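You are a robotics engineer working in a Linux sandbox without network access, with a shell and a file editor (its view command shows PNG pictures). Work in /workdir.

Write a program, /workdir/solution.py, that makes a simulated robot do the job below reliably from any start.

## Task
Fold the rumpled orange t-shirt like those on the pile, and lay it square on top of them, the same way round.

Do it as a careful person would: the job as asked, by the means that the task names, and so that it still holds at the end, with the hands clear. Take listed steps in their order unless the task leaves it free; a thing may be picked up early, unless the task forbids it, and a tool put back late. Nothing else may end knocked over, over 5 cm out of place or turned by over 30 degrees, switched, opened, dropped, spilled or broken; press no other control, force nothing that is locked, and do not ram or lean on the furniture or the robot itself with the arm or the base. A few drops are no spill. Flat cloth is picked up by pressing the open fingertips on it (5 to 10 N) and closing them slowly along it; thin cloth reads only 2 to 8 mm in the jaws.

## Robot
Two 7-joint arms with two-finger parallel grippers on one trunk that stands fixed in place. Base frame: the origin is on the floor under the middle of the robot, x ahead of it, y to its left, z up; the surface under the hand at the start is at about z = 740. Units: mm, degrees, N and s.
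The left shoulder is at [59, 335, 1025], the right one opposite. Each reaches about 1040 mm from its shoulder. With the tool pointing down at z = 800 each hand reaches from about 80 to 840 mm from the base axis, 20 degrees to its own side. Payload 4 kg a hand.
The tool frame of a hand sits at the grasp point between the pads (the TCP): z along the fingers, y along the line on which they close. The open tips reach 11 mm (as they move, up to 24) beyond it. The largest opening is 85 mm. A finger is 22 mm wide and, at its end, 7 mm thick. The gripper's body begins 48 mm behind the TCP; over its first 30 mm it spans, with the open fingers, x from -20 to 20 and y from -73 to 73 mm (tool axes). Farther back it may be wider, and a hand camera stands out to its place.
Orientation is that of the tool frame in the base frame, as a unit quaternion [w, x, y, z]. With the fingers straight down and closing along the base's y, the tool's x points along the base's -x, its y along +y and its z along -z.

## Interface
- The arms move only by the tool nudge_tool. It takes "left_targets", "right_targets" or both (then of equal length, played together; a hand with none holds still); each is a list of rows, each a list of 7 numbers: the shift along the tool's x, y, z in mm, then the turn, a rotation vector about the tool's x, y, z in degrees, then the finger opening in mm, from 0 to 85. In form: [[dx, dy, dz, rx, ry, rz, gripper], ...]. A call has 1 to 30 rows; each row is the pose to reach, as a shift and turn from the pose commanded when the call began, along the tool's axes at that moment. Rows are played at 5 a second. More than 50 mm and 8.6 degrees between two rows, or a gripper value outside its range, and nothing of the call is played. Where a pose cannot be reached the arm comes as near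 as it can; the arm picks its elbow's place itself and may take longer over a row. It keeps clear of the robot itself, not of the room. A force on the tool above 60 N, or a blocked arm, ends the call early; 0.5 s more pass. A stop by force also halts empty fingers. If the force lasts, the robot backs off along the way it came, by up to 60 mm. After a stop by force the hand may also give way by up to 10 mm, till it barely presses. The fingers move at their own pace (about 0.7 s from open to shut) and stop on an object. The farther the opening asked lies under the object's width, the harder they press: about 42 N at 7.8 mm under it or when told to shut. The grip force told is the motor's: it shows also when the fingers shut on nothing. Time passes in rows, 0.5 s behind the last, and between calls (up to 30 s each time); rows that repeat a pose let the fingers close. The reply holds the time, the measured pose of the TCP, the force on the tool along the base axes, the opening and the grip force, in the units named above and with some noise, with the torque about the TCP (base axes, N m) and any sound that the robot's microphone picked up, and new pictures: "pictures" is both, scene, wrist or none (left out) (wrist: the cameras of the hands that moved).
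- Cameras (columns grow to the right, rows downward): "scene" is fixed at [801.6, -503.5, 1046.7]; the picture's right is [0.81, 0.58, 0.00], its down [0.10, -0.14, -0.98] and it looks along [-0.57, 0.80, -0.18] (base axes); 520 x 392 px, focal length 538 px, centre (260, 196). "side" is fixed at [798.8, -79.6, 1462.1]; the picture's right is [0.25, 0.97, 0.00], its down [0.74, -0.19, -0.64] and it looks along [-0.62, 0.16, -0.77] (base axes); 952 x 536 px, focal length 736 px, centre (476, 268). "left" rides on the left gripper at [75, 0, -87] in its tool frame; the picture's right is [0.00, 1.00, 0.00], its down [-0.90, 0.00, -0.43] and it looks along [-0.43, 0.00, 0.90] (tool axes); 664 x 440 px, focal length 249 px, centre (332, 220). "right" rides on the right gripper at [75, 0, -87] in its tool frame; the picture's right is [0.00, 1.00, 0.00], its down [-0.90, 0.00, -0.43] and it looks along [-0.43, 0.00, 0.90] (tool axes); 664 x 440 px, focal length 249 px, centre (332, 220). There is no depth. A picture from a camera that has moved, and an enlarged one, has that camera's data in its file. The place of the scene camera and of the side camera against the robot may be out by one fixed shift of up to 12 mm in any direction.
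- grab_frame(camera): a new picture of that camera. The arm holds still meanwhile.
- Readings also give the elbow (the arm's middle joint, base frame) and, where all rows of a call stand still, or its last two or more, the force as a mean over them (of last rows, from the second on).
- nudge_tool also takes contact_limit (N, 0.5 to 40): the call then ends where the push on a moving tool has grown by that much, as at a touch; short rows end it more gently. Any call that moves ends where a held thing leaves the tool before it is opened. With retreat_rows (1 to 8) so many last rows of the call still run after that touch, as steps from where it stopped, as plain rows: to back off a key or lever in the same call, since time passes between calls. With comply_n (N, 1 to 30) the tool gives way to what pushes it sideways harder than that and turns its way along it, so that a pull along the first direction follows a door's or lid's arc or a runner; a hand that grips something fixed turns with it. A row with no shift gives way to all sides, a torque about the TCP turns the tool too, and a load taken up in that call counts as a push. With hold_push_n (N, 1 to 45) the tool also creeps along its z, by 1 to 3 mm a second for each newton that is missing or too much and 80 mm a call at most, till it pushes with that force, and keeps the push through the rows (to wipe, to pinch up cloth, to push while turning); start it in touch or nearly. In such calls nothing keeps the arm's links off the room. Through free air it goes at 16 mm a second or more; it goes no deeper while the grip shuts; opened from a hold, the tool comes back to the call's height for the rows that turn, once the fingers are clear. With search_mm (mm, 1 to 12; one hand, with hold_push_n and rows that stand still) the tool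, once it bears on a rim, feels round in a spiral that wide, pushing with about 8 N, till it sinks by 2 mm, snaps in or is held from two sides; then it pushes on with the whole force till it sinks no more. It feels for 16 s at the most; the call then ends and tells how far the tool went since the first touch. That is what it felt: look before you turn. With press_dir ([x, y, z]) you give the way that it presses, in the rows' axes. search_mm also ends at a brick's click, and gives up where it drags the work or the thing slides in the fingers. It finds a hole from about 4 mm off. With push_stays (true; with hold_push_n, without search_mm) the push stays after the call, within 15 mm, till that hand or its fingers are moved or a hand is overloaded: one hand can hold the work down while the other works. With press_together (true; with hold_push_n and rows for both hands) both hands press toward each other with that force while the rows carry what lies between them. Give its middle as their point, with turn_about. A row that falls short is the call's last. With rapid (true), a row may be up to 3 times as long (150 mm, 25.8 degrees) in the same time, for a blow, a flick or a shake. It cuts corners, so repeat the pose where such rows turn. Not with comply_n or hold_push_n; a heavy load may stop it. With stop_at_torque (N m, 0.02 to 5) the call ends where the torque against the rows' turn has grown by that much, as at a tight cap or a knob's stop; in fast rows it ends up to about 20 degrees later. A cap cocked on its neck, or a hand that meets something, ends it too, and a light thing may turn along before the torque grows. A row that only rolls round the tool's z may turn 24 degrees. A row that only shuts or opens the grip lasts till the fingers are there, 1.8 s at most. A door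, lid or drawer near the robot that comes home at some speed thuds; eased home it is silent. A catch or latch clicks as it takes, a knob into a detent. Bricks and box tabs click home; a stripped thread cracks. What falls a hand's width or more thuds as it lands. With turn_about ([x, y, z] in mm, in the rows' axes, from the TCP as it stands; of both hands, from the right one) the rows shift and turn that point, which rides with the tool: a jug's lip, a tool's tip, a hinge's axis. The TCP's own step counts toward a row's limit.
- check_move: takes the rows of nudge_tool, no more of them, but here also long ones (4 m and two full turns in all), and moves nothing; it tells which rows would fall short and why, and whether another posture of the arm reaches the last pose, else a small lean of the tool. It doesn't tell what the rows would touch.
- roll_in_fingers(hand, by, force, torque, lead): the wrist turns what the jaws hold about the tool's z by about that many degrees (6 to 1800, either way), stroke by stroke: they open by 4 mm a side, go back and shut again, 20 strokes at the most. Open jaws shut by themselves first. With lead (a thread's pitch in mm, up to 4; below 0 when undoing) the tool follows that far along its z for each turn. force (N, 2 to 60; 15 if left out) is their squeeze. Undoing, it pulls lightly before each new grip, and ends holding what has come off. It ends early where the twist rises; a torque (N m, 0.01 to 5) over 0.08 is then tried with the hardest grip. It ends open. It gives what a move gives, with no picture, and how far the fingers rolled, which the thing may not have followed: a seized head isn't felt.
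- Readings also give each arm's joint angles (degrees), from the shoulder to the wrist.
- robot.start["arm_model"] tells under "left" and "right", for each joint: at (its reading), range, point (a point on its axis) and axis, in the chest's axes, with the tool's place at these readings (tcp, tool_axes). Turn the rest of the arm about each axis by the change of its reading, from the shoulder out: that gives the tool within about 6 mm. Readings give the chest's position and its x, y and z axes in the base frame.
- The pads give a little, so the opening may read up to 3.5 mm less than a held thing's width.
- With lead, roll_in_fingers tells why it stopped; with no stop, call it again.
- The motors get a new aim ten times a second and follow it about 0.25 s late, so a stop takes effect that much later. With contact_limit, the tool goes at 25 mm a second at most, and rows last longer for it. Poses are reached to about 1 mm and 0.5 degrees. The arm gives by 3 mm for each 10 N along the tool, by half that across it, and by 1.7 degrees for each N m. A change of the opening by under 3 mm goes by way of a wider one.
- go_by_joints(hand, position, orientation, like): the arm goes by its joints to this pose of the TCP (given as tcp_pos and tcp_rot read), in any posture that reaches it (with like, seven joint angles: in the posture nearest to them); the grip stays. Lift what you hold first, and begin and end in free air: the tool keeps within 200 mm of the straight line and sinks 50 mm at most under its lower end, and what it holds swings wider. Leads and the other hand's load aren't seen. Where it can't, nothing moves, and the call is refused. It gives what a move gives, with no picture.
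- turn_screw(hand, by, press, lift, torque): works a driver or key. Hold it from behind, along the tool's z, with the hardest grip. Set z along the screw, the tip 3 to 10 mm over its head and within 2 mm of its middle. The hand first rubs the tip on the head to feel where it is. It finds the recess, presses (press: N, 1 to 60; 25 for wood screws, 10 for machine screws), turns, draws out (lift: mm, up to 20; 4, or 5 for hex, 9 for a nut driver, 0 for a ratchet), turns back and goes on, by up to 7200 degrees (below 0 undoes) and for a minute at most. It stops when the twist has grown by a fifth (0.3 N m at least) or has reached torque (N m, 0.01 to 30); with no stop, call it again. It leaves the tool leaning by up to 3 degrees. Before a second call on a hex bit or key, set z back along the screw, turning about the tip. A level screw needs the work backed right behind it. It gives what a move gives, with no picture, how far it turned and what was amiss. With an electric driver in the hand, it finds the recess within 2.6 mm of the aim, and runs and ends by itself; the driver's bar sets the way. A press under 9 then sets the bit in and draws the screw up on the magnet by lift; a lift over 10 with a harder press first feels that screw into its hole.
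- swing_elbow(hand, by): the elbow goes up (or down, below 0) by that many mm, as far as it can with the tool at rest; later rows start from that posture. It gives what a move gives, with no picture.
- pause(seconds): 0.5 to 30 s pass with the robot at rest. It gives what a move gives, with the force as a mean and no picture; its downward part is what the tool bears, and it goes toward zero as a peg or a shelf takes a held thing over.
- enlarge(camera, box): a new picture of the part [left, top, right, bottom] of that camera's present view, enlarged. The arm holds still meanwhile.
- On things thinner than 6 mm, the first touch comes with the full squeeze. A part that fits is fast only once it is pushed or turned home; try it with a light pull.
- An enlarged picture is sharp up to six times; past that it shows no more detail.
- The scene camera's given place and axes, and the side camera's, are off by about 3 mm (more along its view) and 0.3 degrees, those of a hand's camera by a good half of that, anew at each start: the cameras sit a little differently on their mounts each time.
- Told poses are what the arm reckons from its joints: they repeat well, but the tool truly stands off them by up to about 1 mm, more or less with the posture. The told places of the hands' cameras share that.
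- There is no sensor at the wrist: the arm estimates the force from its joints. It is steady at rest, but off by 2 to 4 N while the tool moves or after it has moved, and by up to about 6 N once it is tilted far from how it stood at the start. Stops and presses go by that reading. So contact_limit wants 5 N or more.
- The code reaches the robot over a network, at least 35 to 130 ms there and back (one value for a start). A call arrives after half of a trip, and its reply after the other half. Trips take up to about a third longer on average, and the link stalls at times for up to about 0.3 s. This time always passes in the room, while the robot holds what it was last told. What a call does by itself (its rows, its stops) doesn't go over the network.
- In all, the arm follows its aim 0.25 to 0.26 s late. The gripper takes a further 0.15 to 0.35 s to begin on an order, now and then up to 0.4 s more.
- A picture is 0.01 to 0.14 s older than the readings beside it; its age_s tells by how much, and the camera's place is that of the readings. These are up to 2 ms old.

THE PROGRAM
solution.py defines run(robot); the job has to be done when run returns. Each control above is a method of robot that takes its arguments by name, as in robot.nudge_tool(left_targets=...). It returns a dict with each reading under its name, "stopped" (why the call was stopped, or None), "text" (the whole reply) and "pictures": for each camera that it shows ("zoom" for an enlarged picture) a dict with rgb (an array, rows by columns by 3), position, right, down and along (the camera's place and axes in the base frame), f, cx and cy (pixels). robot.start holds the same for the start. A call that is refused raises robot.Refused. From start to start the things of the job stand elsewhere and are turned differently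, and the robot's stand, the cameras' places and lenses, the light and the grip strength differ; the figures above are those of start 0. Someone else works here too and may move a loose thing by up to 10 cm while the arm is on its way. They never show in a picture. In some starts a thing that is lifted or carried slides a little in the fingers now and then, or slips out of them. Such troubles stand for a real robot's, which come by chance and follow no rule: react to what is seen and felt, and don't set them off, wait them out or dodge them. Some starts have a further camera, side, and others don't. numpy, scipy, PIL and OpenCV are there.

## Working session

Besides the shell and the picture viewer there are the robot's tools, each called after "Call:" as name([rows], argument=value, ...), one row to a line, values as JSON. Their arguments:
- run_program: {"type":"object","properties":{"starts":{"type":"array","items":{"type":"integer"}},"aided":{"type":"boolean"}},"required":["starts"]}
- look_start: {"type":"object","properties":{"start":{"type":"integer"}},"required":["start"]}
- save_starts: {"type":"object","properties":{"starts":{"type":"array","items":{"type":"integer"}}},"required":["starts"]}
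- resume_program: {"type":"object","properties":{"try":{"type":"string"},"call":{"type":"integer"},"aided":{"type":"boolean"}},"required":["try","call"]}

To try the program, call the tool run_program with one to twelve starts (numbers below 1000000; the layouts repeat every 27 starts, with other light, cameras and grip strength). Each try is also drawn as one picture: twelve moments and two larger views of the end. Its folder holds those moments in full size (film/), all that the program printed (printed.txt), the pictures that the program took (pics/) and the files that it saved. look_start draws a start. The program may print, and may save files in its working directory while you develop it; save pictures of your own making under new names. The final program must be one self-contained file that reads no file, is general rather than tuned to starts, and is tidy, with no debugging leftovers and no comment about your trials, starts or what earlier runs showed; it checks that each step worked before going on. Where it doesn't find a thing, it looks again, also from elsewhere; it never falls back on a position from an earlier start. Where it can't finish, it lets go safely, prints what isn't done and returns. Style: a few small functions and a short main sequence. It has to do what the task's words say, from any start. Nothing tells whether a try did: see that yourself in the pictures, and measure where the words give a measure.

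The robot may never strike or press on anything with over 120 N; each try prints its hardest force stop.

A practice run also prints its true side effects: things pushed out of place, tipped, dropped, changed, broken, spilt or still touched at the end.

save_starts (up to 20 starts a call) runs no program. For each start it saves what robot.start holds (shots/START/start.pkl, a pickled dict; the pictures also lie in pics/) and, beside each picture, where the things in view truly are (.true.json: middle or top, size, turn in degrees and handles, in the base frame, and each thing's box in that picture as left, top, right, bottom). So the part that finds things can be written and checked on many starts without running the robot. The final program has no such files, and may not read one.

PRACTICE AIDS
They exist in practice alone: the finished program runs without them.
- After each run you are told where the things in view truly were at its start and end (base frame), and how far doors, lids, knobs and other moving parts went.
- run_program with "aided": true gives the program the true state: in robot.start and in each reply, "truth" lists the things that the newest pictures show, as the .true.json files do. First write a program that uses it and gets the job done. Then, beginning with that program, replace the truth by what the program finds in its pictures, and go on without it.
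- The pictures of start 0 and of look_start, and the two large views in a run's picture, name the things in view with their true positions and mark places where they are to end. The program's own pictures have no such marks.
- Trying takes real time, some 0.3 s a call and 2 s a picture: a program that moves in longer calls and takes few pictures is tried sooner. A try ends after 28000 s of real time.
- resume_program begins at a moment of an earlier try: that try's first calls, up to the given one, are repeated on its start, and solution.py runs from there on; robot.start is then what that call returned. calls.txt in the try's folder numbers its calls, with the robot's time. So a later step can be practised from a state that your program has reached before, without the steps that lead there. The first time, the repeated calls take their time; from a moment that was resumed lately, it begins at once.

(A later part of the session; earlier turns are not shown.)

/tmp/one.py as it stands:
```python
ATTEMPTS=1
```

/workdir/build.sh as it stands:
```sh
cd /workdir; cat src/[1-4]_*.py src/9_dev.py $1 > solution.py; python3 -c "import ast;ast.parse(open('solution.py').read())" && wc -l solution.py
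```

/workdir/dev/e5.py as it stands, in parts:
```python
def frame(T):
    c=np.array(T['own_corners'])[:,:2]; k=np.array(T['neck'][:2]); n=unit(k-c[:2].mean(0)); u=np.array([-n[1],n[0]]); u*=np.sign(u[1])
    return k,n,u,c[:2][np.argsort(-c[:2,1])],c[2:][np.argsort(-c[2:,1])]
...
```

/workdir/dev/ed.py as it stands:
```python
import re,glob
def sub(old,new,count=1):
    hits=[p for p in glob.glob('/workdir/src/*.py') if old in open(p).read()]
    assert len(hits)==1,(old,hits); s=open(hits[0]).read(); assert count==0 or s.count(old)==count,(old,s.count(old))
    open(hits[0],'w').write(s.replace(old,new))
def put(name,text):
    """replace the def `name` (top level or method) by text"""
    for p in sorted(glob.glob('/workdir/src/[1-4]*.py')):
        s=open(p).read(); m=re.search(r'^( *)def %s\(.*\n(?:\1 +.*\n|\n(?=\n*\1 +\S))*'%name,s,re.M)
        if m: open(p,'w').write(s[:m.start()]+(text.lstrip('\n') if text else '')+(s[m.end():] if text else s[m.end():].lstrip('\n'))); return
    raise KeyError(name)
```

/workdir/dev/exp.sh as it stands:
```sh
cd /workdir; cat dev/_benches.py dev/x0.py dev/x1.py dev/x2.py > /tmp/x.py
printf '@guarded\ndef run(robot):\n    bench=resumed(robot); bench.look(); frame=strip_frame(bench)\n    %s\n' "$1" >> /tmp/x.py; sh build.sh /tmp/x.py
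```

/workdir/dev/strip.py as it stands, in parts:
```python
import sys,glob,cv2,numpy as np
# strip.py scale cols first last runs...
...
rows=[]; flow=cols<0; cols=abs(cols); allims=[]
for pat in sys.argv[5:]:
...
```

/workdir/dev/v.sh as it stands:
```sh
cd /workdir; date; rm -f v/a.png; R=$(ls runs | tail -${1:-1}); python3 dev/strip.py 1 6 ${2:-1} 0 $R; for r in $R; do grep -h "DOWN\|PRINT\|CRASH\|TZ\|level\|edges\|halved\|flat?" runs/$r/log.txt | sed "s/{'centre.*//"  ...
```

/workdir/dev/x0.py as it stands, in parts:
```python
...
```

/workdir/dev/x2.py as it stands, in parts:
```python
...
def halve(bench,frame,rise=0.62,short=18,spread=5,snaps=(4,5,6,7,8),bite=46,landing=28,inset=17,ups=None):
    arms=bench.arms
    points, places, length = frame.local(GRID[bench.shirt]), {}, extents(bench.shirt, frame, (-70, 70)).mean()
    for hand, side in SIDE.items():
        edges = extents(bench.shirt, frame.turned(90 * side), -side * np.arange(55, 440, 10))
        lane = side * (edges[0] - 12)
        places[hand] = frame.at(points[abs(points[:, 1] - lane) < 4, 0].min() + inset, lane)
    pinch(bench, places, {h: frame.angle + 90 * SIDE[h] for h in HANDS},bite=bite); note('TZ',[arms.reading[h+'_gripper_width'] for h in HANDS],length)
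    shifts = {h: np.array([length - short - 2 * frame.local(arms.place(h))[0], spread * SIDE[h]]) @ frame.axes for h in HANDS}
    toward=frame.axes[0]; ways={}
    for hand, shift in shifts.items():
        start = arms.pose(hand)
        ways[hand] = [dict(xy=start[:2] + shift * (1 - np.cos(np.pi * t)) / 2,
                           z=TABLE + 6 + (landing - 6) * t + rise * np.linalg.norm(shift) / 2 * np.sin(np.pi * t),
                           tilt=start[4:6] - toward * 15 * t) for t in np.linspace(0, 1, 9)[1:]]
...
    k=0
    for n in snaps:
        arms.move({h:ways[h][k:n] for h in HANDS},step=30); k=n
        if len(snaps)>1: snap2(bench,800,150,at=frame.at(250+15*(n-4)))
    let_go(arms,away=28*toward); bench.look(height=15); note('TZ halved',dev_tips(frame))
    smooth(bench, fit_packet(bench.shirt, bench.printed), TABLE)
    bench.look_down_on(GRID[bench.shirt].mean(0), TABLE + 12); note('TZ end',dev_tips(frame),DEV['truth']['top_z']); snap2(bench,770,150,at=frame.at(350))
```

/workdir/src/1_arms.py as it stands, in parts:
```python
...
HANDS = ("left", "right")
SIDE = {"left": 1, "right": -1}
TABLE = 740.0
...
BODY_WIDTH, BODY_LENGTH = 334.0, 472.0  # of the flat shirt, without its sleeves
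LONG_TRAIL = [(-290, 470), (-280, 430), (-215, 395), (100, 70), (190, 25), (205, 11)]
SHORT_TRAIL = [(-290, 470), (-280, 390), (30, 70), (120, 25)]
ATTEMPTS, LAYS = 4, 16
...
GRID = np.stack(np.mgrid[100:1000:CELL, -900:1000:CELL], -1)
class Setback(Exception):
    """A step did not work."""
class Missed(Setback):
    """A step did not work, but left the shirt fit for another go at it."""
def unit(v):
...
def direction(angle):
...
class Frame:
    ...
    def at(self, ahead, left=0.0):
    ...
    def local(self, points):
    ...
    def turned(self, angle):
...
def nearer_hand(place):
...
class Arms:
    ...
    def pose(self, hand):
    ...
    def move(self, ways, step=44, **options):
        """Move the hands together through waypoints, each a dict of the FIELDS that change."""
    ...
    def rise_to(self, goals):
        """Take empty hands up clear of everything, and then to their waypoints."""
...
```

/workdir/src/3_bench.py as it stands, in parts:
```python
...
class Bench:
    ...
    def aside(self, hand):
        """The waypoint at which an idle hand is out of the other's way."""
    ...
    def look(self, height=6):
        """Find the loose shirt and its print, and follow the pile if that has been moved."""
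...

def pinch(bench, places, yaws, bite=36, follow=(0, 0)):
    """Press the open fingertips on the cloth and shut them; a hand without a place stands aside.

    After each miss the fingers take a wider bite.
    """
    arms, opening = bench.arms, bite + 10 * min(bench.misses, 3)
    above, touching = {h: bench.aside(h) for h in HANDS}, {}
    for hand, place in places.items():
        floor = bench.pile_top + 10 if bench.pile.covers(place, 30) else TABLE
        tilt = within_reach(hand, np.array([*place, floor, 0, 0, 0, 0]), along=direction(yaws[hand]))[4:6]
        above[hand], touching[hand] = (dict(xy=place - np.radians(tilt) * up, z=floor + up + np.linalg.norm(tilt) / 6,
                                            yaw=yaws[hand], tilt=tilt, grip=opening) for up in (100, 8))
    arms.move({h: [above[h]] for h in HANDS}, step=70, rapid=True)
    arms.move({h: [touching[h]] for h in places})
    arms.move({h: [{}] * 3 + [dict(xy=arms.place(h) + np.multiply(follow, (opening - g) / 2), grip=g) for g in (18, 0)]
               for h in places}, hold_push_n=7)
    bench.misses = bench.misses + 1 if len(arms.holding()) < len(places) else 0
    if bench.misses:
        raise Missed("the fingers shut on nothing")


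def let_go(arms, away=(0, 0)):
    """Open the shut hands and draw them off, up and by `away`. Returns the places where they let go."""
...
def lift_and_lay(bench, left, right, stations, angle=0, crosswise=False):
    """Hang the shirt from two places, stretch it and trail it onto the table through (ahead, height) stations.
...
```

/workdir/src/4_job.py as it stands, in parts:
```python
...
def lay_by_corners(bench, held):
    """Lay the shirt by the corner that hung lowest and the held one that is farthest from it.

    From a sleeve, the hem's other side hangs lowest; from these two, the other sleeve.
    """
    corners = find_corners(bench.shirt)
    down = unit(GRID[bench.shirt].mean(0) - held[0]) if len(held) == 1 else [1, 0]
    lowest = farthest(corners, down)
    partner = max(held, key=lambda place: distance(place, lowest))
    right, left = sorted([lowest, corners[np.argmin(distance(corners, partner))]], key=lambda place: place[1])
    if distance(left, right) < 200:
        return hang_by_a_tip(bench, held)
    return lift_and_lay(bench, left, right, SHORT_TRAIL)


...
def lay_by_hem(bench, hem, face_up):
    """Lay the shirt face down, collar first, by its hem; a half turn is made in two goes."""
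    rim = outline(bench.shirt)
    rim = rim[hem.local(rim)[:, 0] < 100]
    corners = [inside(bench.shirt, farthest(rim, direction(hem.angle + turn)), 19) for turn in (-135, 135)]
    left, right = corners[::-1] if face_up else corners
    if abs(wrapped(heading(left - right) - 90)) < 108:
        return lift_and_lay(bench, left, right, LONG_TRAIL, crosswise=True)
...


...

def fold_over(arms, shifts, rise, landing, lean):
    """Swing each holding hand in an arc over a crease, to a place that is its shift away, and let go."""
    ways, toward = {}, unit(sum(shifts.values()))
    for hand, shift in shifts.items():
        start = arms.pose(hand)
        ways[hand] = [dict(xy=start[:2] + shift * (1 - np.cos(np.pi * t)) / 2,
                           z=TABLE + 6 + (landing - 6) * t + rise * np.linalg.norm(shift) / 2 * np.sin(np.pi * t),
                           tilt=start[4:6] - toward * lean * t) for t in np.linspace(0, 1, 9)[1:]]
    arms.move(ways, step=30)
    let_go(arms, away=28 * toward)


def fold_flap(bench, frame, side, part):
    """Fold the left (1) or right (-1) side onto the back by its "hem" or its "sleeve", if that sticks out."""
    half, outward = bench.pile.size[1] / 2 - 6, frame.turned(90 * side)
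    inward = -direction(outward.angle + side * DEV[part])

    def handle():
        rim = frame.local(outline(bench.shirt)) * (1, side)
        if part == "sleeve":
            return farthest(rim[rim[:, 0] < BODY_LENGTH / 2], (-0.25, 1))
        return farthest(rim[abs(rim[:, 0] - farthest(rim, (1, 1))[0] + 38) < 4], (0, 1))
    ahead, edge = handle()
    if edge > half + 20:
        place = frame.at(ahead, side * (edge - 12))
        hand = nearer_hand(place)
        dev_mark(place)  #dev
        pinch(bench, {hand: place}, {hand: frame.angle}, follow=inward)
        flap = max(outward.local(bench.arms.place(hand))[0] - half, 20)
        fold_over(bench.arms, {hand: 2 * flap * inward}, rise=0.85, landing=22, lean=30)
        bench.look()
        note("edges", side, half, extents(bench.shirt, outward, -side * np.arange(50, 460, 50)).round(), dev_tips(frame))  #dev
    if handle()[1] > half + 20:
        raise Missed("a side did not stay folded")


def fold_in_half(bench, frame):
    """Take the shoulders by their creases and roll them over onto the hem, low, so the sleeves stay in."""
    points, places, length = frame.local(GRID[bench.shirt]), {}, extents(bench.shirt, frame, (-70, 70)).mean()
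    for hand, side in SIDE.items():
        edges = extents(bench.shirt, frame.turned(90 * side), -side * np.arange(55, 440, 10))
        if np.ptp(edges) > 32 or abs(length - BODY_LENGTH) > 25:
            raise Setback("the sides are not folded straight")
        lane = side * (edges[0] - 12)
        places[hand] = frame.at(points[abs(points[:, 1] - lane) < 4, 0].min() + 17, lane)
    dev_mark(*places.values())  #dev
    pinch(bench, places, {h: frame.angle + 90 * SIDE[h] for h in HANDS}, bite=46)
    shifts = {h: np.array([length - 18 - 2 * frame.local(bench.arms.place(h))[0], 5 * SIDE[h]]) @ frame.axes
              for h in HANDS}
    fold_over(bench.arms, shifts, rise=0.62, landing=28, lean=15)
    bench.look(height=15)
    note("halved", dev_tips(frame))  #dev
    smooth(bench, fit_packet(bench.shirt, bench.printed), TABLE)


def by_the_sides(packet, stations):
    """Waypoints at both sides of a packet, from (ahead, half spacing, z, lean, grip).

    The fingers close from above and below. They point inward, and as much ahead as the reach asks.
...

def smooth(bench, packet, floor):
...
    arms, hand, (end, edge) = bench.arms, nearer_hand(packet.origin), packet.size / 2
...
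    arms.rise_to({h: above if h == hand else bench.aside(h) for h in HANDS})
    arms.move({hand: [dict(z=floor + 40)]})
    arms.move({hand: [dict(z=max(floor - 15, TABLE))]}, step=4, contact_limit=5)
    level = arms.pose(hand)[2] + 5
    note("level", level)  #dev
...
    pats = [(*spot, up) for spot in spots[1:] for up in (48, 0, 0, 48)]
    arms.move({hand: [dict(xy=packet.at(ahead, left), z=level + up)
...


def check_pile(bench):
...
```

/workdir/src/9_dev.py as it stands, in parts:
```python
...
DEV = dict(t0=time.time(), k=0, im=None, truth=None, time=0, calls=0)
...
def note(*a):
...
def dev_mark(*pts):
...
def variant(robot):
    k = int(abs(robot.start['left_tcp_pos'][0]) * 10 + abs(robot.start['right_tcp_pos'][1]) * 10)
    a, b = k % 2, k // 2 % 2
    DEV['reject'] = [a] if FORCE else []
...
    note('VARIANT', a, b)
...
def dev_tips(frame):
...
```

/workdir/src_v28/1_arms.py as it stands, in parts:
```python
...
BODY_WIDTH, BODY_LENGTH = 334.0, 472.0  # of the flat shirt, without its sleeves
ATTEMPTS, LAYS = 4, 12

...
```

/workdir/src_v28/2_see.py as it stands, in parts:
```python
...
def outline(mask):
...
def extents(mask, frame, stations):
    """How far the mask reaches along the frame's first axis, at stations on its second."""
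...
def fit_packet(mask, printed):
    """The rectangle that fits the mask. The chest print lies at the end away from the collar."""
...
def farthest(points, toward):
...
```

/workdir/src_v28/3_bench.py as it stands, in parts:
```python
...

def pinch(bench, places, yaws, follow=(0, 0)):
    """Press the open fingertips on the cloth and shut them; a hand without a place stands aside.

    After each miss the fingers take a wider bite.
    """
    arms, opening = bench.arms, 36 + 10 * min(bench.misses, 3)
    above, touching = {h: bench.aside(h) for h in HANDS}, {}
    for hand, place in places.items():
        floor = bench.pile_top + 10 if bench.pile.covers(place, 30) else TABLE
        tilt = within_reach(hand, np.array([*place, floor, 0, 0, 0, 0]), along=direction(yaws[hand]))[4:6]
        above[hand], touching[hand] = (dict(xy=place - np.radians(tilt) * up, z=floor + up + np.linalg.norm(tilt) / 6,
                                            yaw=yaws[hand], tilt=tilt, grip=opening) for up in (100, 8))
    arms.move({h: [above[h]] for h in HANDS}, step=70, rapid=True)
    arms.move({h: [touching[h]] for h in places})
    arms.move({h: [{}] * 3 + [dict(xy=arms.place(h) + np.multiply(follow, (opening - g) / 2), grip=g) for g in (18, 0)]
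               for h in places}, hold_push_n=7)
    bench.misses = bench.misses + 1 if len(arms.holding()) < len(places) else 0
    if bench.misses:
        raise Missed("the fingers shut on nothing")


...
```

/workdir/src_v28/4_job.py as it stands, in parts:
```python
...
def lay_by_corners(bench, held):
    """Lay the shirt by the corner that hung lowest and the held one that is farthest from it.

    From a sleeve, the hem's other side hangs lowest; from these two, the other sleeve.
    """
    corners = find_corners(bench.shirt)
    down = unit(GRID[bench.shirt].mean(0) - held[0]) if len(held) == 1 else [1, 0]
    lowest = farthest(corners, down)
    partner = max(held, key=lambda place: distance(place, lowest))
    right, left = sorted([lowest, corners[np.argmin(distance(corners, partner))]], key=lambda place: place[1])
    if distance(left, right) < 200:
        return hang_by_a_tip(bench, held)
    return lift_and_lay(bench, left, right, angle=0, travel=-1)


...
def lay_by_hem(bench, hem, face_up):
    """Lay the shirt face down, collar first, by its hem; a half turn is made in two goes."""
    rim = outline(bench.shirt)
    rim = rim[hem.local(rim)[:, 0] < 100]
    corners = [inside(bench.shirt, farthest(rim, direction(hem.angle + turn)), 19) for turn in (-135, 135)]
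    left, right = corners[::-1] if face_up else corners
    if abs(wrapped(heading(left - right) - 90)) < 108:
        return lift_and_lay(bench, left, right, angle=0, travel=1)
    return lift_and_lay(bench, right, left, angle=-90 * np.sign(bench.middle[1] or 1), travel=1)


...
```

```bash
cd /workdir && sh dev/v.sh 1 0 | uniq -f1; python3 dev/strip.py 0.75 7 2 0 $(ls runs | tail -1)
```

```text
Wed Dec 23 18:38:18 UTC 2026
[178|27|9] TZ swept [[478, 42], [466, -15], [142, -37], [131, 4], [11, -5]] [([ 95.,  99., 103.,  95.,  81.]), ([ 87.,  89.,  97.,  97., 103.])]
[190|65|12] TZ [3.5, 4.0] 485.3
[194|87|13] TZ [[828, -8, 764], [821, -67, 761], [634, -70, 751], [623, -28, 745], [662, -52, 832]]
[196|99|14] TZ [[830, -7, 764], [824, -71, 763], [718, -68, 748], [695, -20, 751], [729, -50, 845]]
[197|107|15] TZ [[833, -5, 765], [831, -77, 764], [747, -66, 746], [729, -18, 749], [774, -50, 830]]
[199|115|16] TZ [[830, -3, 753], [831, -69, 750], [747, -65, 746], [730, -18, 750], [788, -50, 770]]
[205|134|21] TZ halved [[470, 38], [468, -21], [384, -19], [368, 27], [435, -7]]
[213|146|24] level 754.4
[226|185|28] DOWN 8 [Packet(origin=([823.1, -44.9]), angle=5.094, size=([247.6, 201.3]), fullness=0.905, jut=4.193)] 
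[226|185|28] TZ end [[532, 45], [532, -18], [447, -17], [432, 29], [576, 4]] 776.0
[226|186|28] TZ [[894, 2, 749], [895, -61, 749], [810, -62, 747], [794, -16, 750], [939, -38, 742]]
```

View /workdir/v/a.png

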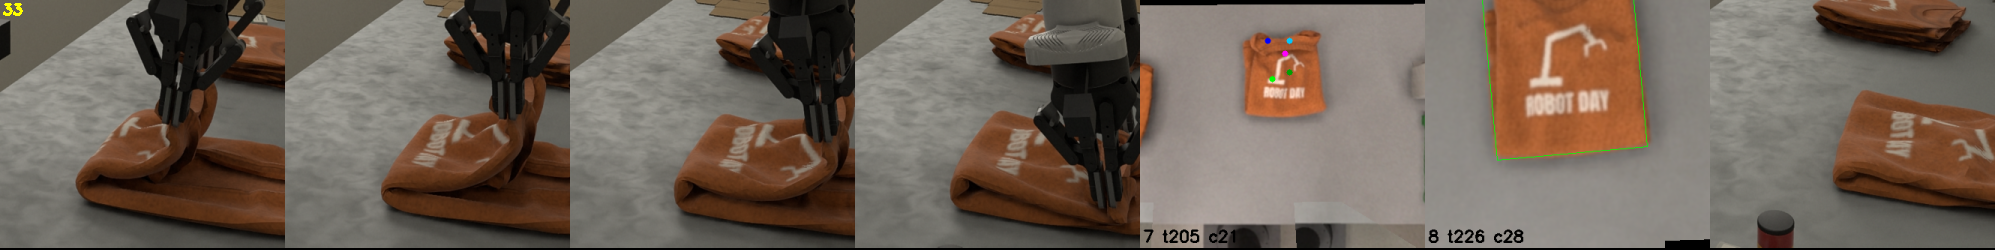

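```bash
cd /workdir && python3 - <<'E'
import sys; sys.path.insert(0,'dev')
from ed import *
put('smooth','''
def smooth(bench, packet, floor):
    """Feel how high a folded shirt is, stroke its collar out flat and pat it down."""
    arms, hand, (end, edge) = bench.arms, nearer_hand(packet.origin), packet.size / 2
    spots = [(ahead - end, side * (edge - 55)) for side in (1, -1) for ahead in (30, 80, 130, 180)]
    above = dict(xy=packet.at(*spots[0]), z=floor + 130, yaw=packet.angle, tilt=(0, 0), grip=60)
    arms.rise_to({h: above if h == hand else bench.aside(h) for h in HANDS})
    arms.move({hand: [dict(z=floor + 40)]})
    arms.move({hand: [dict(z=max(floor - 15, TABLE))]}, step=4, contact_limit=5)
    level = arms.pose(hand)[2] + 5
    note("level", level)  #dev
    stroke = [(end + ahead, 0, up) for ahead, up in ((-90, 55), (-80, 12), (-5, 12), (10, 55))]
    pats = [(*spot, up) for spot in spots[1:] for up in (48, 0, 0, 48)]
    arms.move({hand: [dict(xy=packet.at(ahead, left), z=level + up)
                      for ahead, left, up in [(*spots[0], 48)] + stroke + pats]}, step=49)
''')
s=open('dev/x2.py').read()
s=s.replace("for w,u in zip(ways[hand],ups or []): w['z']=TABLE+u","for w,(t,u) in zip(ways[hand],ups or []): w['z']=TABLE+u; w['xy']=start[:2]+shift*t")
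open('dev/x2.py','w').write(s)
E
sh dev/exp.sh "sweep(bench,frame); halve(bench,frame,short=22,bite=38,inset=16,ups=[(.04,35),(.15,55),(.3,62),(.5,72),(.7,90),(.84,92),(.95,50),(1,28)],snaps=(7,8))"
```

```text
1007 solution.py
```

Call:
resume_program(try="028_start33", call=79, aided=true)

```text
start 33: the program ran to its end; ended at 224 s after 30 calls; force stops 0; side effects: none; picture: runs/043_start33/film.png
truly, at the start (base frame, mm): orange t-shirt middle [603.0, -45.0, 764.0], its own corners (two of the hem, then the upper outer ends) [[534.0, -43.0, 741.0], [560.0, -44.0, 742.0], [627.0, -97.0, 741.0], [551.0, 76.0, 741.0]], the middle of its top edge [658.0, -6.0, 742.0], 21% lying open; folded orange t-shirt middle [666.0, 405.0, 771.0], turned -96.0 degrees; folded orange t-shirt middle [675.0, 402.0, 750.0], turned -99.0 degrees; green plug middle [621.0, -441.0, 746.0], turned -90.0 degrees
truly, at the end (base frame, mm): orange t-shirt middle [730.0, -51.0, 752.0], its own corners (two of the hem, then the upper outer ends) [[846.0, -2.0, 753.0], [846.0, -57.0, 751.0], [707.0, -60.0, 745.0], [697.0, -22.0, 756.0]], the middle of its top edge [840.0, -50.0, 750.0], 28% lying open
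```

```bash
cd /workdir && sh dev/v.sh 1 0 | uniq -f1; python3 dev/strip.py 1 7 2 0 $(ls runs | tail -1)
```

```text
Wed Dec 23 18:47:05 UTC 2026
[177|26|9] TZ swept [[477, 43], [466, -15], [130, -39], [123, 18], [11, -8]] [([ 97.,  99., 103.,  95.,  81.]), ([ 87.,  91.,  95.,  97., 103.])]
[189|69|12] TZ [3.3, 3.5] 483.3
[194|95|13] TZ [[832, -4, 764], [829, -69, 764], [691, -60, 751], [680, -21, 759], [752, -56, 788]]
[195|101|14] TZ [[842, -5, 760], [839, -58, 759], [703, -62, 751], [693, -23, 759], [773, -54, 772]]
[202|119|19] TZ halved [[479, 39], [476, -14], [339, -14], [330, 24], [420, -12]]
[209|131|22] level 748.7
[223|169|26] DOWN 6 [Packet(origin=([740.7, -49. ]), angle=6.910, size=([234.9, 206.1]), fullness=0.925, jut=4.088)] 
[223|169|26] TZ end [[484, 42], [483, -13], [344, -13], [335, 25], [477, -6]] 776.0
[223|170|26] TZ [[846, -2, 753], [846, -57, 751], [707, -60, 745], [697, -22, 756], [840, -50, 750]]
```

View /workdir/v/a.png

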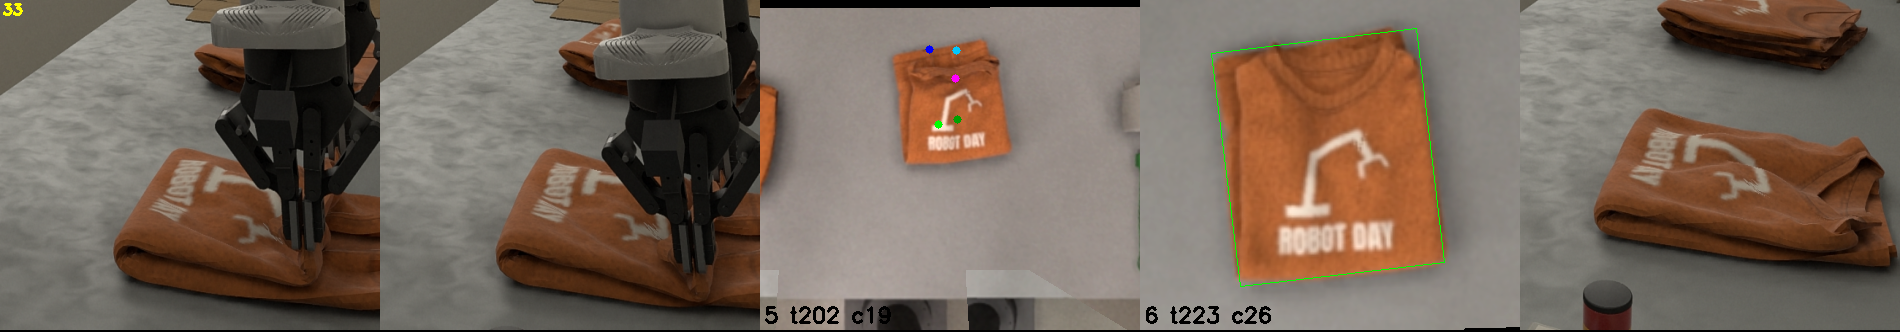

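```bash
cd /workdir && cp src_v28/1_arms.py src_v28/3_bench.py src/ && python3 - <<'E'
import sys; sys.path.insert(0,'dev')
from ed import *
sub("left, right, LONG_TRAIL, crosswise=True)\n    return lift_and_lay(bench, right, left, LONG_TRAIL[:-2] + [(210, 60)], angle=-90 * np.sign(bench.middle[1] or 1))","left, right, angle=0, travel=1)\n    return lift_and_lay(bench, right, left, angle=-90 * np.sign(bench.middle[1] or 1), travel=1)")
sub("left, right, SHORT_TRAIL)","left, right, angle=0, travel=-1)",2)
sub("ATTEMPTS, LAYS = 4, 12","SWING = np.linspace(0, 1, 9)[1:]        # the stages of a swing over a crease\nATTEMPTS, LAYS = 4, 16")
sub("def pinch(bench, places, yaws, follow=(0, 0)):","def pinch(bench, places, yaws, bite=36, follow=(0, 0)):")
sub("36 + 10 * min(bench.misses, 3)","bite + 10 * min(bench.misses, 3)")
put('fold_over','''
def fold_over(arms, shifts, heights, lean):
    """Swing each holding hand through the heights to a place that is its shift away, and let go."""
    ways, toward = {}, unit(sum(shifts.values()))
    for hand, shift in shifts.items():
        start = arms.pose(hand)
        ways[hand] = [dict(xy=start[:2] + shift * (1 - np.cos(np.pi * t)) / 2, z=TABLE + up,
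                           tilt=start[4:6] - toward * lean * t) for t, up in zip(SWING, heights)]
    arms.move(ways, step=30)
    let_go(arms, away=28 * toward)
''')
put('fold_flap','''
def fold_flap(bench, frame, side, part):
    """Fold the left (1) or right (-1) side onto the back by its "hem" or its "sleeve", if that sticks out."""
    arms, half, outward = bench.arms, bench.pile.size[1] / 2 - 4, frame.turned(90 * side)
    inward = -direction(outward.angle + side * (5 if part == "hem" else -5))

    def handle():
        rim = frame.local(outline(bench.shirt)) * (1, side)
        if part == "sleeve":
            return farthest(rim[rim[:, 0] < BODY_LENGTH / 2], (-0.25, 1))
        return farthest(rim[abs(rim[:, 0] - farthest(rim, (1, 1))[0] + DEV['hem']) < 4], (0, 1))
    ahead, edge = handle()
    if edge > half + 20:
        place = frame.at(ahead, side * (edge - 11))
        hand = nearer_hand(place)
        dev_mark(place)  #dev
        pinch(bench, {hand: place}, {hand: frame.angle}, follow=inward)
        flap = max(outward.local(arms.place(hand))[0] - half, 20)
        fold_over(arms, {hand: 2 * flap * inward}, 6 + 16 * SWING + 0.85 * flap * np.sin(np.pi * SWING), lean=30)
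        if part == "sleeve":            # its tip may have flopped back, so sweep it inward
            arms.move({hand: [dict(xy=frame.at(125, side * (half + out)), z=TABLE + up, tilt=(0, 0),
                                   yaw=frame.angle + 90 * SIDE[hand])
                              for out, up in ((30, 90), (30, 25), (-12, 17), (-90, 17), (-100, 90))]}, step=25)
        bench.look()
        note("edges", side, half, extents(bench.shirt, outward, -side * np.arange(50, 460, 50)).round(), dev_tips(frame))  #dev
    if handle()[1] > half + 20:
        raise Missed("a side did not stay folded")
''')
put('fold_in_half','''
def fold_in_half(bench, frame):
    """Take the shoulders by their creases and roll them over onto the hem, low, so the sleeves stay in."""
    points, places = frame.local(GRID[bench.shirt]), {}
    neck, hem = points[:, 0].min(), extents(bench.shirt, frame, (-70, 70)).mean()
    edges = {h: extents(bench.shirt, frame.turned(90 * SIDE[h]), -SIDE[h] * (neck + np.arange(48, 440, 10)))
             for h in HANDS}
    if max(map(np.ptp, edges.values())) > 32 or abs(hem - neck - BODY_LENGTH) > 25:
        raise Setback("the sides are not folded straight")
    for hand in HANDS:
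        lane = SIDE[hand] * (edges[hand][0] - 12)
        places[hand] = frame.at(points[abs(points[:, 1] - lane) < 4, 0].min() + 17, lane)
    dev_mark(*places.values())  #dev
    pinch(bench, places, {h: frame.angle + 90 * SIDE[h] for h in HANDS}, bite=42)
    middle = (edges["left"] - edges["right"]) / 2
    shifts = {h: np.array([neck + hem - 20 - 2 * frame.local(bench.arms.place(h))[0],
                           middle[-1] - middle[0] + 5 * SIDE[h]]) @ frame.axes for h in HANDS}
    fold_over(bench.arms, shifts, (35, 55, 62, 72, 90, 92, DEV['end'], 28), lean=15)
    bench.look(height=15)
    note("halved", dev_tips(frame))  #dev
    smooth(bench, fit_packet(bench.shirt, bench.printed), TABLE)
''')
sub("DEV['hem'], DEV['sleeve'] = 5, -4","DEV['hem'], DEV['end'] = (42, 28)[a], (56, 70)[b]")
E
sh build.sh /tmp/one.py; python3 dev/mock.py 026_start1 026_start5:0.05
```

```text
913 solution.py
026_start1 returned
While spreading the shirt: a move was stopped: the held thing left the tool
Setback: a move was stopped: the held thing left the tool
Not done: the shirt does not lie neatly folded on the pile.
026_start5:0.05 returned
```

Call:
run_program(starts=[29,31,32,34,35,36,38,40,41,43,44,45], aided=true)

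```text
start 29: the program ran to its end; ended at 279 s after 115 calls; force stops 0; side effects: none; picture: runs/044_start29/film.png
truly, at the start (base frame, mm): orange t-shirt middle [551.0, 86.0, 764.0], its own corners (two of the hem, then the upper outer ends) [[487.0, 58.0, 741.0], [511.0, 68.0, 742.0], [594.0, 49.0, 741.0], [451.0, 173.0, 741.0]], the middle of its top edge [583.0, 145.0, 742.0], 21% lying open; folded orange t-shirt middle [504.0, 452.0, 771.0], turned -112.0 degrees; folded orange t-shirt middle [514.0, 455.0, 750.0], turned -114.0 degrees
truly, at the end (base frame, mm): orange t-shirt middle [494.0, 457.0, 793.0], its own corners (two of the hem, then the upper outer ends) [[616.0, 453.0, 792.0], [579.0, 378.0, 793.0], [519.0, 491.0, 791.0], [466.0, 459.0, 793.0]], the middle of its top edge [607.0, 411.0, 788.0], 28% lying open; folded orange t-shirt middle [504.0, 452.0, 771.0], turned -112.0 degrees; folded orange t-shirt middle [514.0, 455.0, 750.0], turned -114.0 degrees
truly, parts that move: brown mailer right inner wall turns from 90 (shut) to 0 (open) degrees: 0 at the start, 0 to 0 on the way, 0 at the end; brown mailer right wall top turns from 90 (shut) to 0 (open) degrees: 0 at the start, 0 to 0 on the way, 0 at the end; brown mailer right outer wall turns from 90 (shut) to 0 (open) degrees: -0 at the start, -0 to -0 on the way, -0 at the end; brown mailer right front ear turns from 90 (shut) to 0 (open) degrees: -0 at the start, -0 to -0 on the way, -0 at the end; brown mailer right back ear turns from 90 (shut) to 0 (open) degrees: 0 at the start, 0 to 0 on the way, 0 at the end; brown mailer right lid wing turns from 90 (shut) to 0 (open) degrees: 0 at the start, 0 to 0 on the way, 0 at the end; brown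 mailer lid turns from 90 (shut) to 0 (open) degrees: -0 at the start, -0 to -0 on the way, -0 at the end; brown mailer back wall turns from 90 (shut) to 0 (open) degrees: -0 at the start, -0 to -0 on the way, -0 at the end

start 31: the program ran to its end; ended at 225 s after 100 calls; force stops 0; side effects: none; picture: runs/044_start31/film.png
truly, at the start (base frame, mm): orange t-shirt middle [557.0, -25.0, 764.0], its own corners (two of the hem, then the upper outer ends) [[489.0, -37.0, 741.0], [514.0, -34.0, 742.0], [591.0, -71.0, 741.0], [481.0, 83.0, 741.0]], the middle of its top edge [603.0, 25.0, 742.0], 21% lying open; folded orange t-shirt middle [576.0, 413.0, 771.0], turned -106.0 degrees; folded orange t-shirt middle [586.0, 412.0, 750.0], turned -108.0 degrees
truly, at the end (base frame, mm): orange t-shirt middle [732.0, -70.0, 751.0], its own corners (two of the hem, then the upper outer ends) [[834.0, -35.0, 755.0], [835.0, -176.0, 742.0], [721.0, -38.0, 756.0], [731.0, -49.0, 745.0]], the middle of its top edge [851.0, -89.0, 745.0], 31% lying open
Setback: the folded shirt is not like those on the pile
Not done: the shirt does not lie neatly folded on the pile.

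start 32: the program ran to its end; ended at 267 s after 115 calls; force stops 0; side effects: none; picture: runs/044_start32/film.png
truly, at the start (base frame, mm): orange t-shirt middle [446.0, 75.0, 764.0], its own corners (two of the hem, then the upper outer ends) [[380.0, 53.0, 741.0], [405.0, 61.0, 742.0], [486.0, 35.0, 741.0], [354.0, 171.0, 741.0]], the middle of its top edge [483.0, 131.0, 742.0], 21% lying open; folded orange t-shirt middle [377.0, 320.0, 771.0], turned -90.0 degrees; folded orange t-shirt middle [386.0, 323.0, 750.0], turned -92.0 degrees; green plug middle [471.0, -441.0, 746.0], turned -90.0 degrees
truly, at the end (base frame, mm): orange t-shirt middle [372.0, 323.0, 793.0], its own corners (two of the hem, then the upper outer ends) [[493.0, 357.0, 791.0], [492.0, 280.0, 795.0], [328.0, 315.0, 798.0], [347.0, 342.0, 786.0]], the middle of its top edge [487.0, 324.0, 788.0], 28% lying open; folded orange t-shirt middle [377.0, 320.0, 771.0], turned -90.0 degrees; folded orange t-shirt middle [386.0, 323.0, 750.0], turned -92.0 degrees
truly, parts that move: brown mailer right inner wall turns from 90 (shut) to 0 (open) degrees: 0 at the start, 0 to 0 on the way, 0 at the end; brown mailer right wall top turns from 90 (shut) to 0 (open) degrees: 0 at the start, 0 to 0 on the way, 0 at the end; brown mailer right front ear turns from 90 (shut) to 0 (open) degrees: -0 at the start, -0 to -0 on the way, -0 at the end; brown mailer right outer wall turns from 90 (shut) to 0 (open) degrees: -0 at the start, -0 to -0 on the way, -0 at the end; brown mailer right back ear turns from 90 (shut) to 0 (open) degrees: 0 at the start, 0 to 0 on the way, 0 at the end; brown mailer right lid wing turns from 90 (shut) to 0 (open) degrees: 0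 at the start, 0 to 0 on the way, 0 at the end; brown mailer back wall turns from 90 (shut) to 0 (open) degrees: -0 at the start, -0 to -0 on the way, -0 at the end; brown mailer lid turns from 90 (shut) to 0 (open) degrees: -0 at the start, -0 to -0 on the way, -0 at the end

start 34: the program ran to its end; ended at 218 s after 100 calls; force stops 0; side effects: none; picture: runs/044_start34/film.png
truly, at the start (base frame, mm): orange t-shirt middle [559.0, 86.0, 764.0], its own corners (two of the hem, then the upper outer ends) [[491.0, 72.0, 741.0], [517.0, 76.0, 742.0], [594.0, 42.0, 741.0], [479.0, 192.0, 741.0]], the middle of its top edge [603.0, 137.0, 742.0], 21% lying open; folded orange t-shirt middle [462.0, 475.0, 771.0], turned -90.0 degrees; green plug middle [571.0, -391.0, 746.0], turned -90.0 degrees; folded orange t-shirt middle [471.0, 479.0, 750.0], turned -92.0 degrees
truly, at the end (base frame, mm): orange t-shirt middle [668.0, 5.0, 751.0], its own corners (two of the hem, then the upper outer ends) [[783.0, 31.0, 760.0], [784.0, -38.0, 754.0], [655.0, 20.0, 756.0], [641.0, 12.0, 749.0]], the middle of its top edge [782.0, 17.0, 757.0], 29% lying open
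Setback: the folded shirt is not like those on the pile
Not done: the shirt does not lie neatly folded on the pile.

start 35: the program ran to its end; ended at 285 s after 115 calls; force stops 0; side effects: none; picture: runs/044_start35/film.png
truly, at the start (base frame, mm): orange t-shirt middle [551.0, -149.0, 764.0], its own corners (two of the hem, then the upper outer ends) [[490.0, -181.0, 741.0], [513.0, -170.0, 742.0], [597.0, -182.0, 741.0], [445.0, -70.0, 741.0]], the middle of its top edge [579.0, -87.0, 742.0], 21% lying open; folded orange t-shirt middle [529.0, 209.0, 771.0], turned -64.0 degrees; folded orange t-shirt middle [536.0, 217.0, 750.0], turned -67.0 degrees; green plug middle [571.0, -591.0, 746.0], turned -90.0 degrees; sensor carton middle [590.0, 478.0, 750.0], turned -76.0 degrees
truly, at the end (base frame, mm): orange t-shirt middle [524.0, 216.0, 794.0], its own corners (two of the hem, then the upper outer ends) [[607.0, 301.0, 792.0], [649.0, 219.0, 795.0], [496.0, 201.0, 786.0], [480.0, 228.0, 789.0]], the middle of its top edge [630.0, 252.0, 788.0], 26% lying open; folded orange t-shirt middle [529.0, 209.0, 771.0], turned -64.0 degrees; folded orange t-shirt middle [536.0, 217.0, 750.0], turned -67.0 degrees
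truly, parts that move: brown mailer right inner wall turns from 90 (shut) to 0 (open) degrees: 0 at the start, 0 to 0 on the way, 0 at the end; brown mailer right wall top turns from 90 (shut) to 0 (open) degrees: 0 at the start, 0 to 0 on the way, 0 at the end; brown mailer right outer wall turns from 90 (shut) to 0 (open) degrees: -0 at the start, -0 to -0 on the way, -0 at the end; brown mailer right front ear turns from 90 (shut) to 0 (open) degrees: -0 at the start, -0 to -0 on the way, -0 at the end; brown mailer right back ear turns from 90 (shut) to 0 (open) degrees: 0 at the start, 0 to 0 on the way, 0 at the end; brown mailer right lid wing turns from 90 (shut) to 0 (open) degrees: 0 at the start, 0 to 0 on the way, 0 at the end; brown mailer back wall turns from 90 (shut) to 0 (open) degrees: -0 at the start, -0 to -0 on the way, -0 at the end; brown mailer lid turns from 90 (shut) to 0 (open) degrees: -0 at the start, -0 to -0 on the way, -0 at the end

start 36: the program ran to its end; ended at 211 s after 92 calls; force stops 0; side effects: none; picture: runs/044_start36/film.png
truly, at the start (base frame, mm): orange t-shirt middle [566.0, 96.0, 764.0], its own corners (two of the hem, then the upper outer ends) [[500.0, 77.0, 741.0], [525.0, 83.0, 742.0], [605.0, 55.0, 741.0], [478.0, 195.0, 741.0]], the middle of its top edge [606.0, 151.0, 742.0], 20% lying open; folded orange t-shirt middle [489.0, 441.0, 771.0], turned -79.0 degrees; folded orange t-shirt middle [501.0, 454.0, 750.0], turned -82.0 degrees; sensor carton middle [590.0, 678.0, 750.0], turned -76.0 degrees
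truly, at the end (base frame, mm): orange t-shirt middle [540.0, -44.0, 748.0], its own corners (two of the hem, then the upper outer ends) [[790.0, 2.0, 760.0], [772.0, -63.0, 756.0], [463.0, -33.0, 754.0], [458.0, -7.0, 749.0]], the middle of its top edge [322.0, -61.0, 742.0], 51% lying open
Setback: the sides are not folded straight
Not done: the shirt does not lie neatly folded on the pile.

start 38: the program ran to its end; ended at 303 s after 127 calls; force stops 0; side effects: none; picture: runs/044_start38/film.png
truly, at the start (base frame, mm): orange t-shirt middle [362.0, 130.0, 764.0], its own corners (two of the hem, then the upper outer ends) [[295.0, 148.0, 741.0], [320.0, 140.0, 742.0], [374.0, 75.0, 741.0], [338.0, 260.0, 741.0]], the middle of its top edge [424.0, 157.0, 742.0], 21% lying open; folded orange t-shirt middle [388.0, 510.0, 771.0], turned -85.0 degrees; folded orange t-shirt middle [401.0, 518.0, 750.0], turned -88.0 degrees; green plug middle [471.0, -341.0, 746.0], turned -90.0 degrees
truly, at the end (base frame, mm): orange t-shirt middle [380.0, 510.0, 792.0], its own corners (two of the hem, then the upper outer ends) [[486.0, 554.0, 790.0], [491.0, 457.0, 795.0], [358.0, 489.0, 786.0], [346.0, 543.0, 787.0]], the middle of its top edge [488.0, 519.0, 788.0], 29% lying open
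truly, parts that move: brown mailer right inner wall turns from 90 (shut) to 0 (open) degrees: 0 at the start, 0 to 0 on the way, 0 at the end; brown mailer right wall top turns from 90 (shut) to 0 (open) degrees: 0 at the start, 0 to 0 on the way, 0 at the end; brown mailer right front ear turns from 90 (shut) to 0 (open) degrees: -0 at the start, -0 to -0 on the way, -0 at the end; brown mailer right outer wall turns from 90 (shut) to 0 (open) degrees: -0 at the start, -0 to -0 on the way, -0 at the end

start 40: the program ran to its end; ended at 264 s after 115 calls; force stops 0; side effects: none; picture: runs/044_start40/film.png
truly, at the start (base frame, mm): orange t-shirt middle [481.0, -15.0, 764.0], its own corners (two of the hem, then the upper outer ends) [[415.0, -35.0, 741.0], [439.0, -29.0, 742.0], [520.0, -55.0, 741.0], [390.0, 82.0, 741.0]], the middle of its top edge [519.0, 41.0, 742.0], 20% lying open; green plug middle [521.0, -441.0, 746.0], turned -90.0 degrees; folded orange t-shirt middle [395.0, 428.0, 771.0], turned -90.0 degrees; folded orange t-shirt middle [404.0, 431.0, 750.0], turned -93.0 degrees
truly, at the end (base frame, mm): orange t-shirt middle [385.0, 433.0, 793.0], its own corners (two of the hem, then the upper outer ends) [[518.0, 466.0, 799.0], [499.0, 381.0, 790.0], [351.0, 437.0, 807.0], [340.0, 459.0, 787.0]], the middle of its top edge [493.0, 444.0, 789.0], 29% lying open; folded orange t-shirt middle [395.0, 428.0, 771.0], turned -90.0 degrees; folded orange t-shirt middle [404.0, 431.0, 750.0], turned -93.0 degrees
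truly, parts that move: brown mailer right inner wall turns from 90 (shut) to 0 (open) degrees: 0 at the start, 0 to 0 on the way, 0 at the end; brown mailer right wall top turns from 90 (shut) to 0 (open) degrees: 0 at the start, 0 to 0 on the way, 0 at the end; brown mailer right front ear turns from 90 (shut) to 0 (open) degrees: -0 at the start, -0 to -0 on the way, -0 at the end; brown mailer right outer wall turns from 90 (shut) to 0 (open) degrees: -0 at the start, -0 to -0 on the way, -0 at the end; brown mailer right back ear turns from 90 (shut) to 0 (open) degrees: 0 at the start, 0 to 0 on the way, 0 at the end; brown mailer front wall turns from 90 (shut) to 0 (open) degrees: 0 at the start, 0 to 0 on the way, 0 at the end; brown mailer right lid wing turns from 90 (shut) to 0 (open) degrees: 0 at the start, 0 to 0 on the way, 0 at the end; brown mailer back wall turns from 90 (shut) to 0 (open) degrees: -0 at the start, -0 to -0 on the way, -0 at the end

start 41: the program ran to its end; ended at 407 s after 169 calls; force stops 0; side effects: none; picture: runs/044_start41/film.png
truly, at the start (base frame, mm): orange t-shirt middle [549.0, -193.0, 764.0], its own corners (two of the hem, then the upper outer ends) [[480.0, -191.0, 741.0], [506.0, -193.0, 742.0], [573.0, -244.0, 741.0], [496.0, -72.0, 741.0]], the middle of its top edge [604.0, -153.0, 742.0], 21% lying open; folded orange t-shirt middle [506.0, 69.0, 771.0], turned -95.0 degrees; folded orange t-shirt middle [515.0, 68.0, 750.0], turned -97.0 degrees; green plug middle [571.0, -691.0, 746.0], turned -90.0 degrees
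truly, at the end (base frame, mm): orange t-shirt middle [500.0, 72.0, 793.0], its own corners (two of the hem, then the upper outer ends) [[622.0, 157.0, 779.0], [608.0, 6.0, 791.0], [476.0, 40.0, 786.0], [470.0, 121.0, 793.0]], the middle of its top edge [612.0, 58.0, 792.0], 27% lying open; folded orange t-shirt middle [506.0, 69.0, 771.0], turned -95.0 degrees; folded orange t-shirt middle [515.0, 68.0, 750.0], turned -97.0 degrees
truly, parts that move: brown mailer right inner wall turns from 90 (shut) to 0 (open) degrees: 0 at the start, 0 to 0 on the way, 0 at the end; brown mailer right wall top turns from 90 (shut) to 0 (open) degrees: 0 at the start, 0 to 0 on the way, 0 at the end; brown mailer right outer wall turns from 90 (shut) to 0 (open) degrees: -0 at the start, -0 to -0 on the way, -0 at the end; brown mailer right front ear turns from 90 (shut) to 0 (open) degrees: -0 at the start, -0 to -0 on the way, -0 at the end; brown mailer right back ear turns from 90 (shut) to 0 (open) degrees: 0 at the start, 0 to 0 on the way, 0 at the end; brown mailer right lid wing turns from 90 (shut) to 0 (open) degrees: 0 at the start, 0 to 0 on the way, 0 at the end; brown mailer back wall turns from 90 (shut) to 0 (open) degrees: -0 at the start, -0 to -0 on the way, -0 at the end; brown mailer lid turns from 90 (shut) to 0 (open) degrees: -0 at the start, -0 to -0 on the way, -0 at the end

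start 43: the program ran to its end; ended at 277 s after 115 calls; force stops 0; side effects: none; picture: runs/044_start43/film.png
truly, at the start (base frame, mm): orange t-shirt middle [544.0, 53.0, 764.0], its own corners (two of the hem, then the upper outer ends) [[478.0, 34.0, 741.0], [503.0, 40.0, 742.0], [583.0, 12.0, 741.0], [456.0, 152.0, 741.0]], the middle of its top edge [584.0, 108.0, 742.0], 21% lying open; folded orange t-shirt middle [478.0, 334.0, 771.0], turned -115.0 degrees; folded orange t-shirt middle [488.0, 339.0, 750.0], turned -118.0 degrees
truly, at the end (base frame, mm): orange t-shirt middle [475.0, 342.0, 792.0], its own corners (two of the hem, then the upper outer ends) [[604.0, 326.0, 792.0], [547.0, 238.0, 791.0], [456.0, 351.0, 789.0], [438.0, 385.0, 786.0]], the middle of its top edge [576.0, 293.0, 787.0], 28% lying open; folded orange t-shirt middle [478.0, 334.0, 771.0], turned -115.0 degrees; folded orange t-shirt middle [488.0, 339.0, 750.0], turned -118.0 degrees
truly, parts that move: brown mailer right inner wall turns from 90 (shut) to 0 (open) degrees: 0 at the start, 0 to 0 on the way, 0 at the end; brown mailer right wall top turns from 90 (shut) to 0 (open) degrees: 0 at the start, 0 to 0 on the way, 0 at the end; brown mailer right outer wall turns from 90 (shut) to 0 (open) degrees: -0 at the start, -0 to -0 on the way, -0 at the end; brown mailer right front ear turns from 90 (shut) to 0 (open) degrees: -0 at the start, -0 to -0 on the way, -0 at the end; brown mailer right back ear turns from 90 (shut) to 0 (open) degrees: 0 at the start, 0 to 0 on the way, 0 at the end; brown mailer right lid wing turns from 90 (shut) to 0 (open) degrees: 0 at the start, 0 to 0 on the way, 0 at the end; brown mailer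 lid turns from 90 (shut) to 0 (open) degrees: -0 at the start, -0 to -0 on the way, -0 at the end; brown mailer tuck flap turns from 90 (shut) to 0 (open) degrees: -0 at the start, -0 to -0 on the way, -0 at the end

start 44: the program ran to its end; ended at 201 s after 88 calls; force stops 0; side effects: none; picture: runs/044_start44/film.png
truly, at the start (base frame, mm): orange t-shirt middle [576.0, -16.0, 764.0], its own corners (two of the hem, then the upper outer ends) [[518.0, -53.0, 741.0], [540.0, -40.0, 742.0], [625.0, -44.0, 741.0], [463.0, 54.0, 741.0]], the middle of its top edge [598.0, 48.0, 742.0], 20% lying open; folded orange t-shirt middle [557.0, 295.0, 771.0], turned -86.0 degrees; folded orange t-shirt middle [568.0, 302.0, 750.0], turned -89.0 degrees
truly, at the end (base frame, mm): orange t-shirt middle [536.0, -152.0, 748.0], its own corners (two of the hem, then the upper outer ends) [[786.0, -136.0, 759.0], [778.0, -192.0, 762.0], [463.0, -150.0, 753.0], [459.0, -176.0, 769.0]], the middle of its top edge [320.0, -139.0, 742.0], 49% lying open; green plug middle [571.0, -491.0, 746.0], turned -90.0 degrees
Setback: a move was stopped: stopped in row 4 (left hand): the held thing left the tool; the commanded pose i
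Not done: the shirt does not lie neatly folded on the pile.

start 45: the program ran to its end; ended at 314 s after 134 calls; force stops 0; side effects: none; picture: runs/044_start45/film.png
truly, at the start (base frame, mm): orange t-shirt middle [431.0, 76.0, 764.0], its own corners (two of the hem, then the upper outer ends) [[361.0, 73.0, 741.0], [387.0, 74.0, 742.0], [458.0, 27.0, 741.0], [369.0, 193.0, 741.0]], the middle of its top edge [482.0, 120.0, 742.0], 21% lying open; folded orange t-shirt middle [441.0, 501.0, 771.0], turned -92.0 degrees; folded orange t-shirt middle [450.0, 503.0, 750.0], turned -94.0 degrees; green plug middle [521.0, -341.0, 746.0], turned -90.0 degrees
truly, at the end (base frame, mm): orange t-shirt middle [431.0, 497.0, 794.0], its own corners (two of the hem, then the upper outer ends) [[558.0, 531.0, 792.0], [543.0, 423.0, 802.0], [408.0, 472.0, 786.0], [398.0, 564.0, 794.0]], the middle of its top edge [537.0, 501.0, 789.0], 27% lying open; folded orange t-shirt middle [441.0, 501.0, 771.0], turned -92.0 degrees
truly, parts that move: brown mailer right inner wall turns from 90 (shut) to 0 (open) degrees: 0 at the start, 0 to 0 on the way, 0 at the end; brown mailer right wall top turns from 90 (shut) to 0 (open) degrees: 0 at the start, 0 to 0 on the way, 0 at the end; brown mailer right front ear turns from 90 (shut) to 0 (open) degrees: -0 at the start, -0 to -0 on the way, -0 at the end; brown mailer right outer wall turns from 90 (shut) to 0 (open) degrees: -0 at the start, -0 to -0 on the way, -0 at the end
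```

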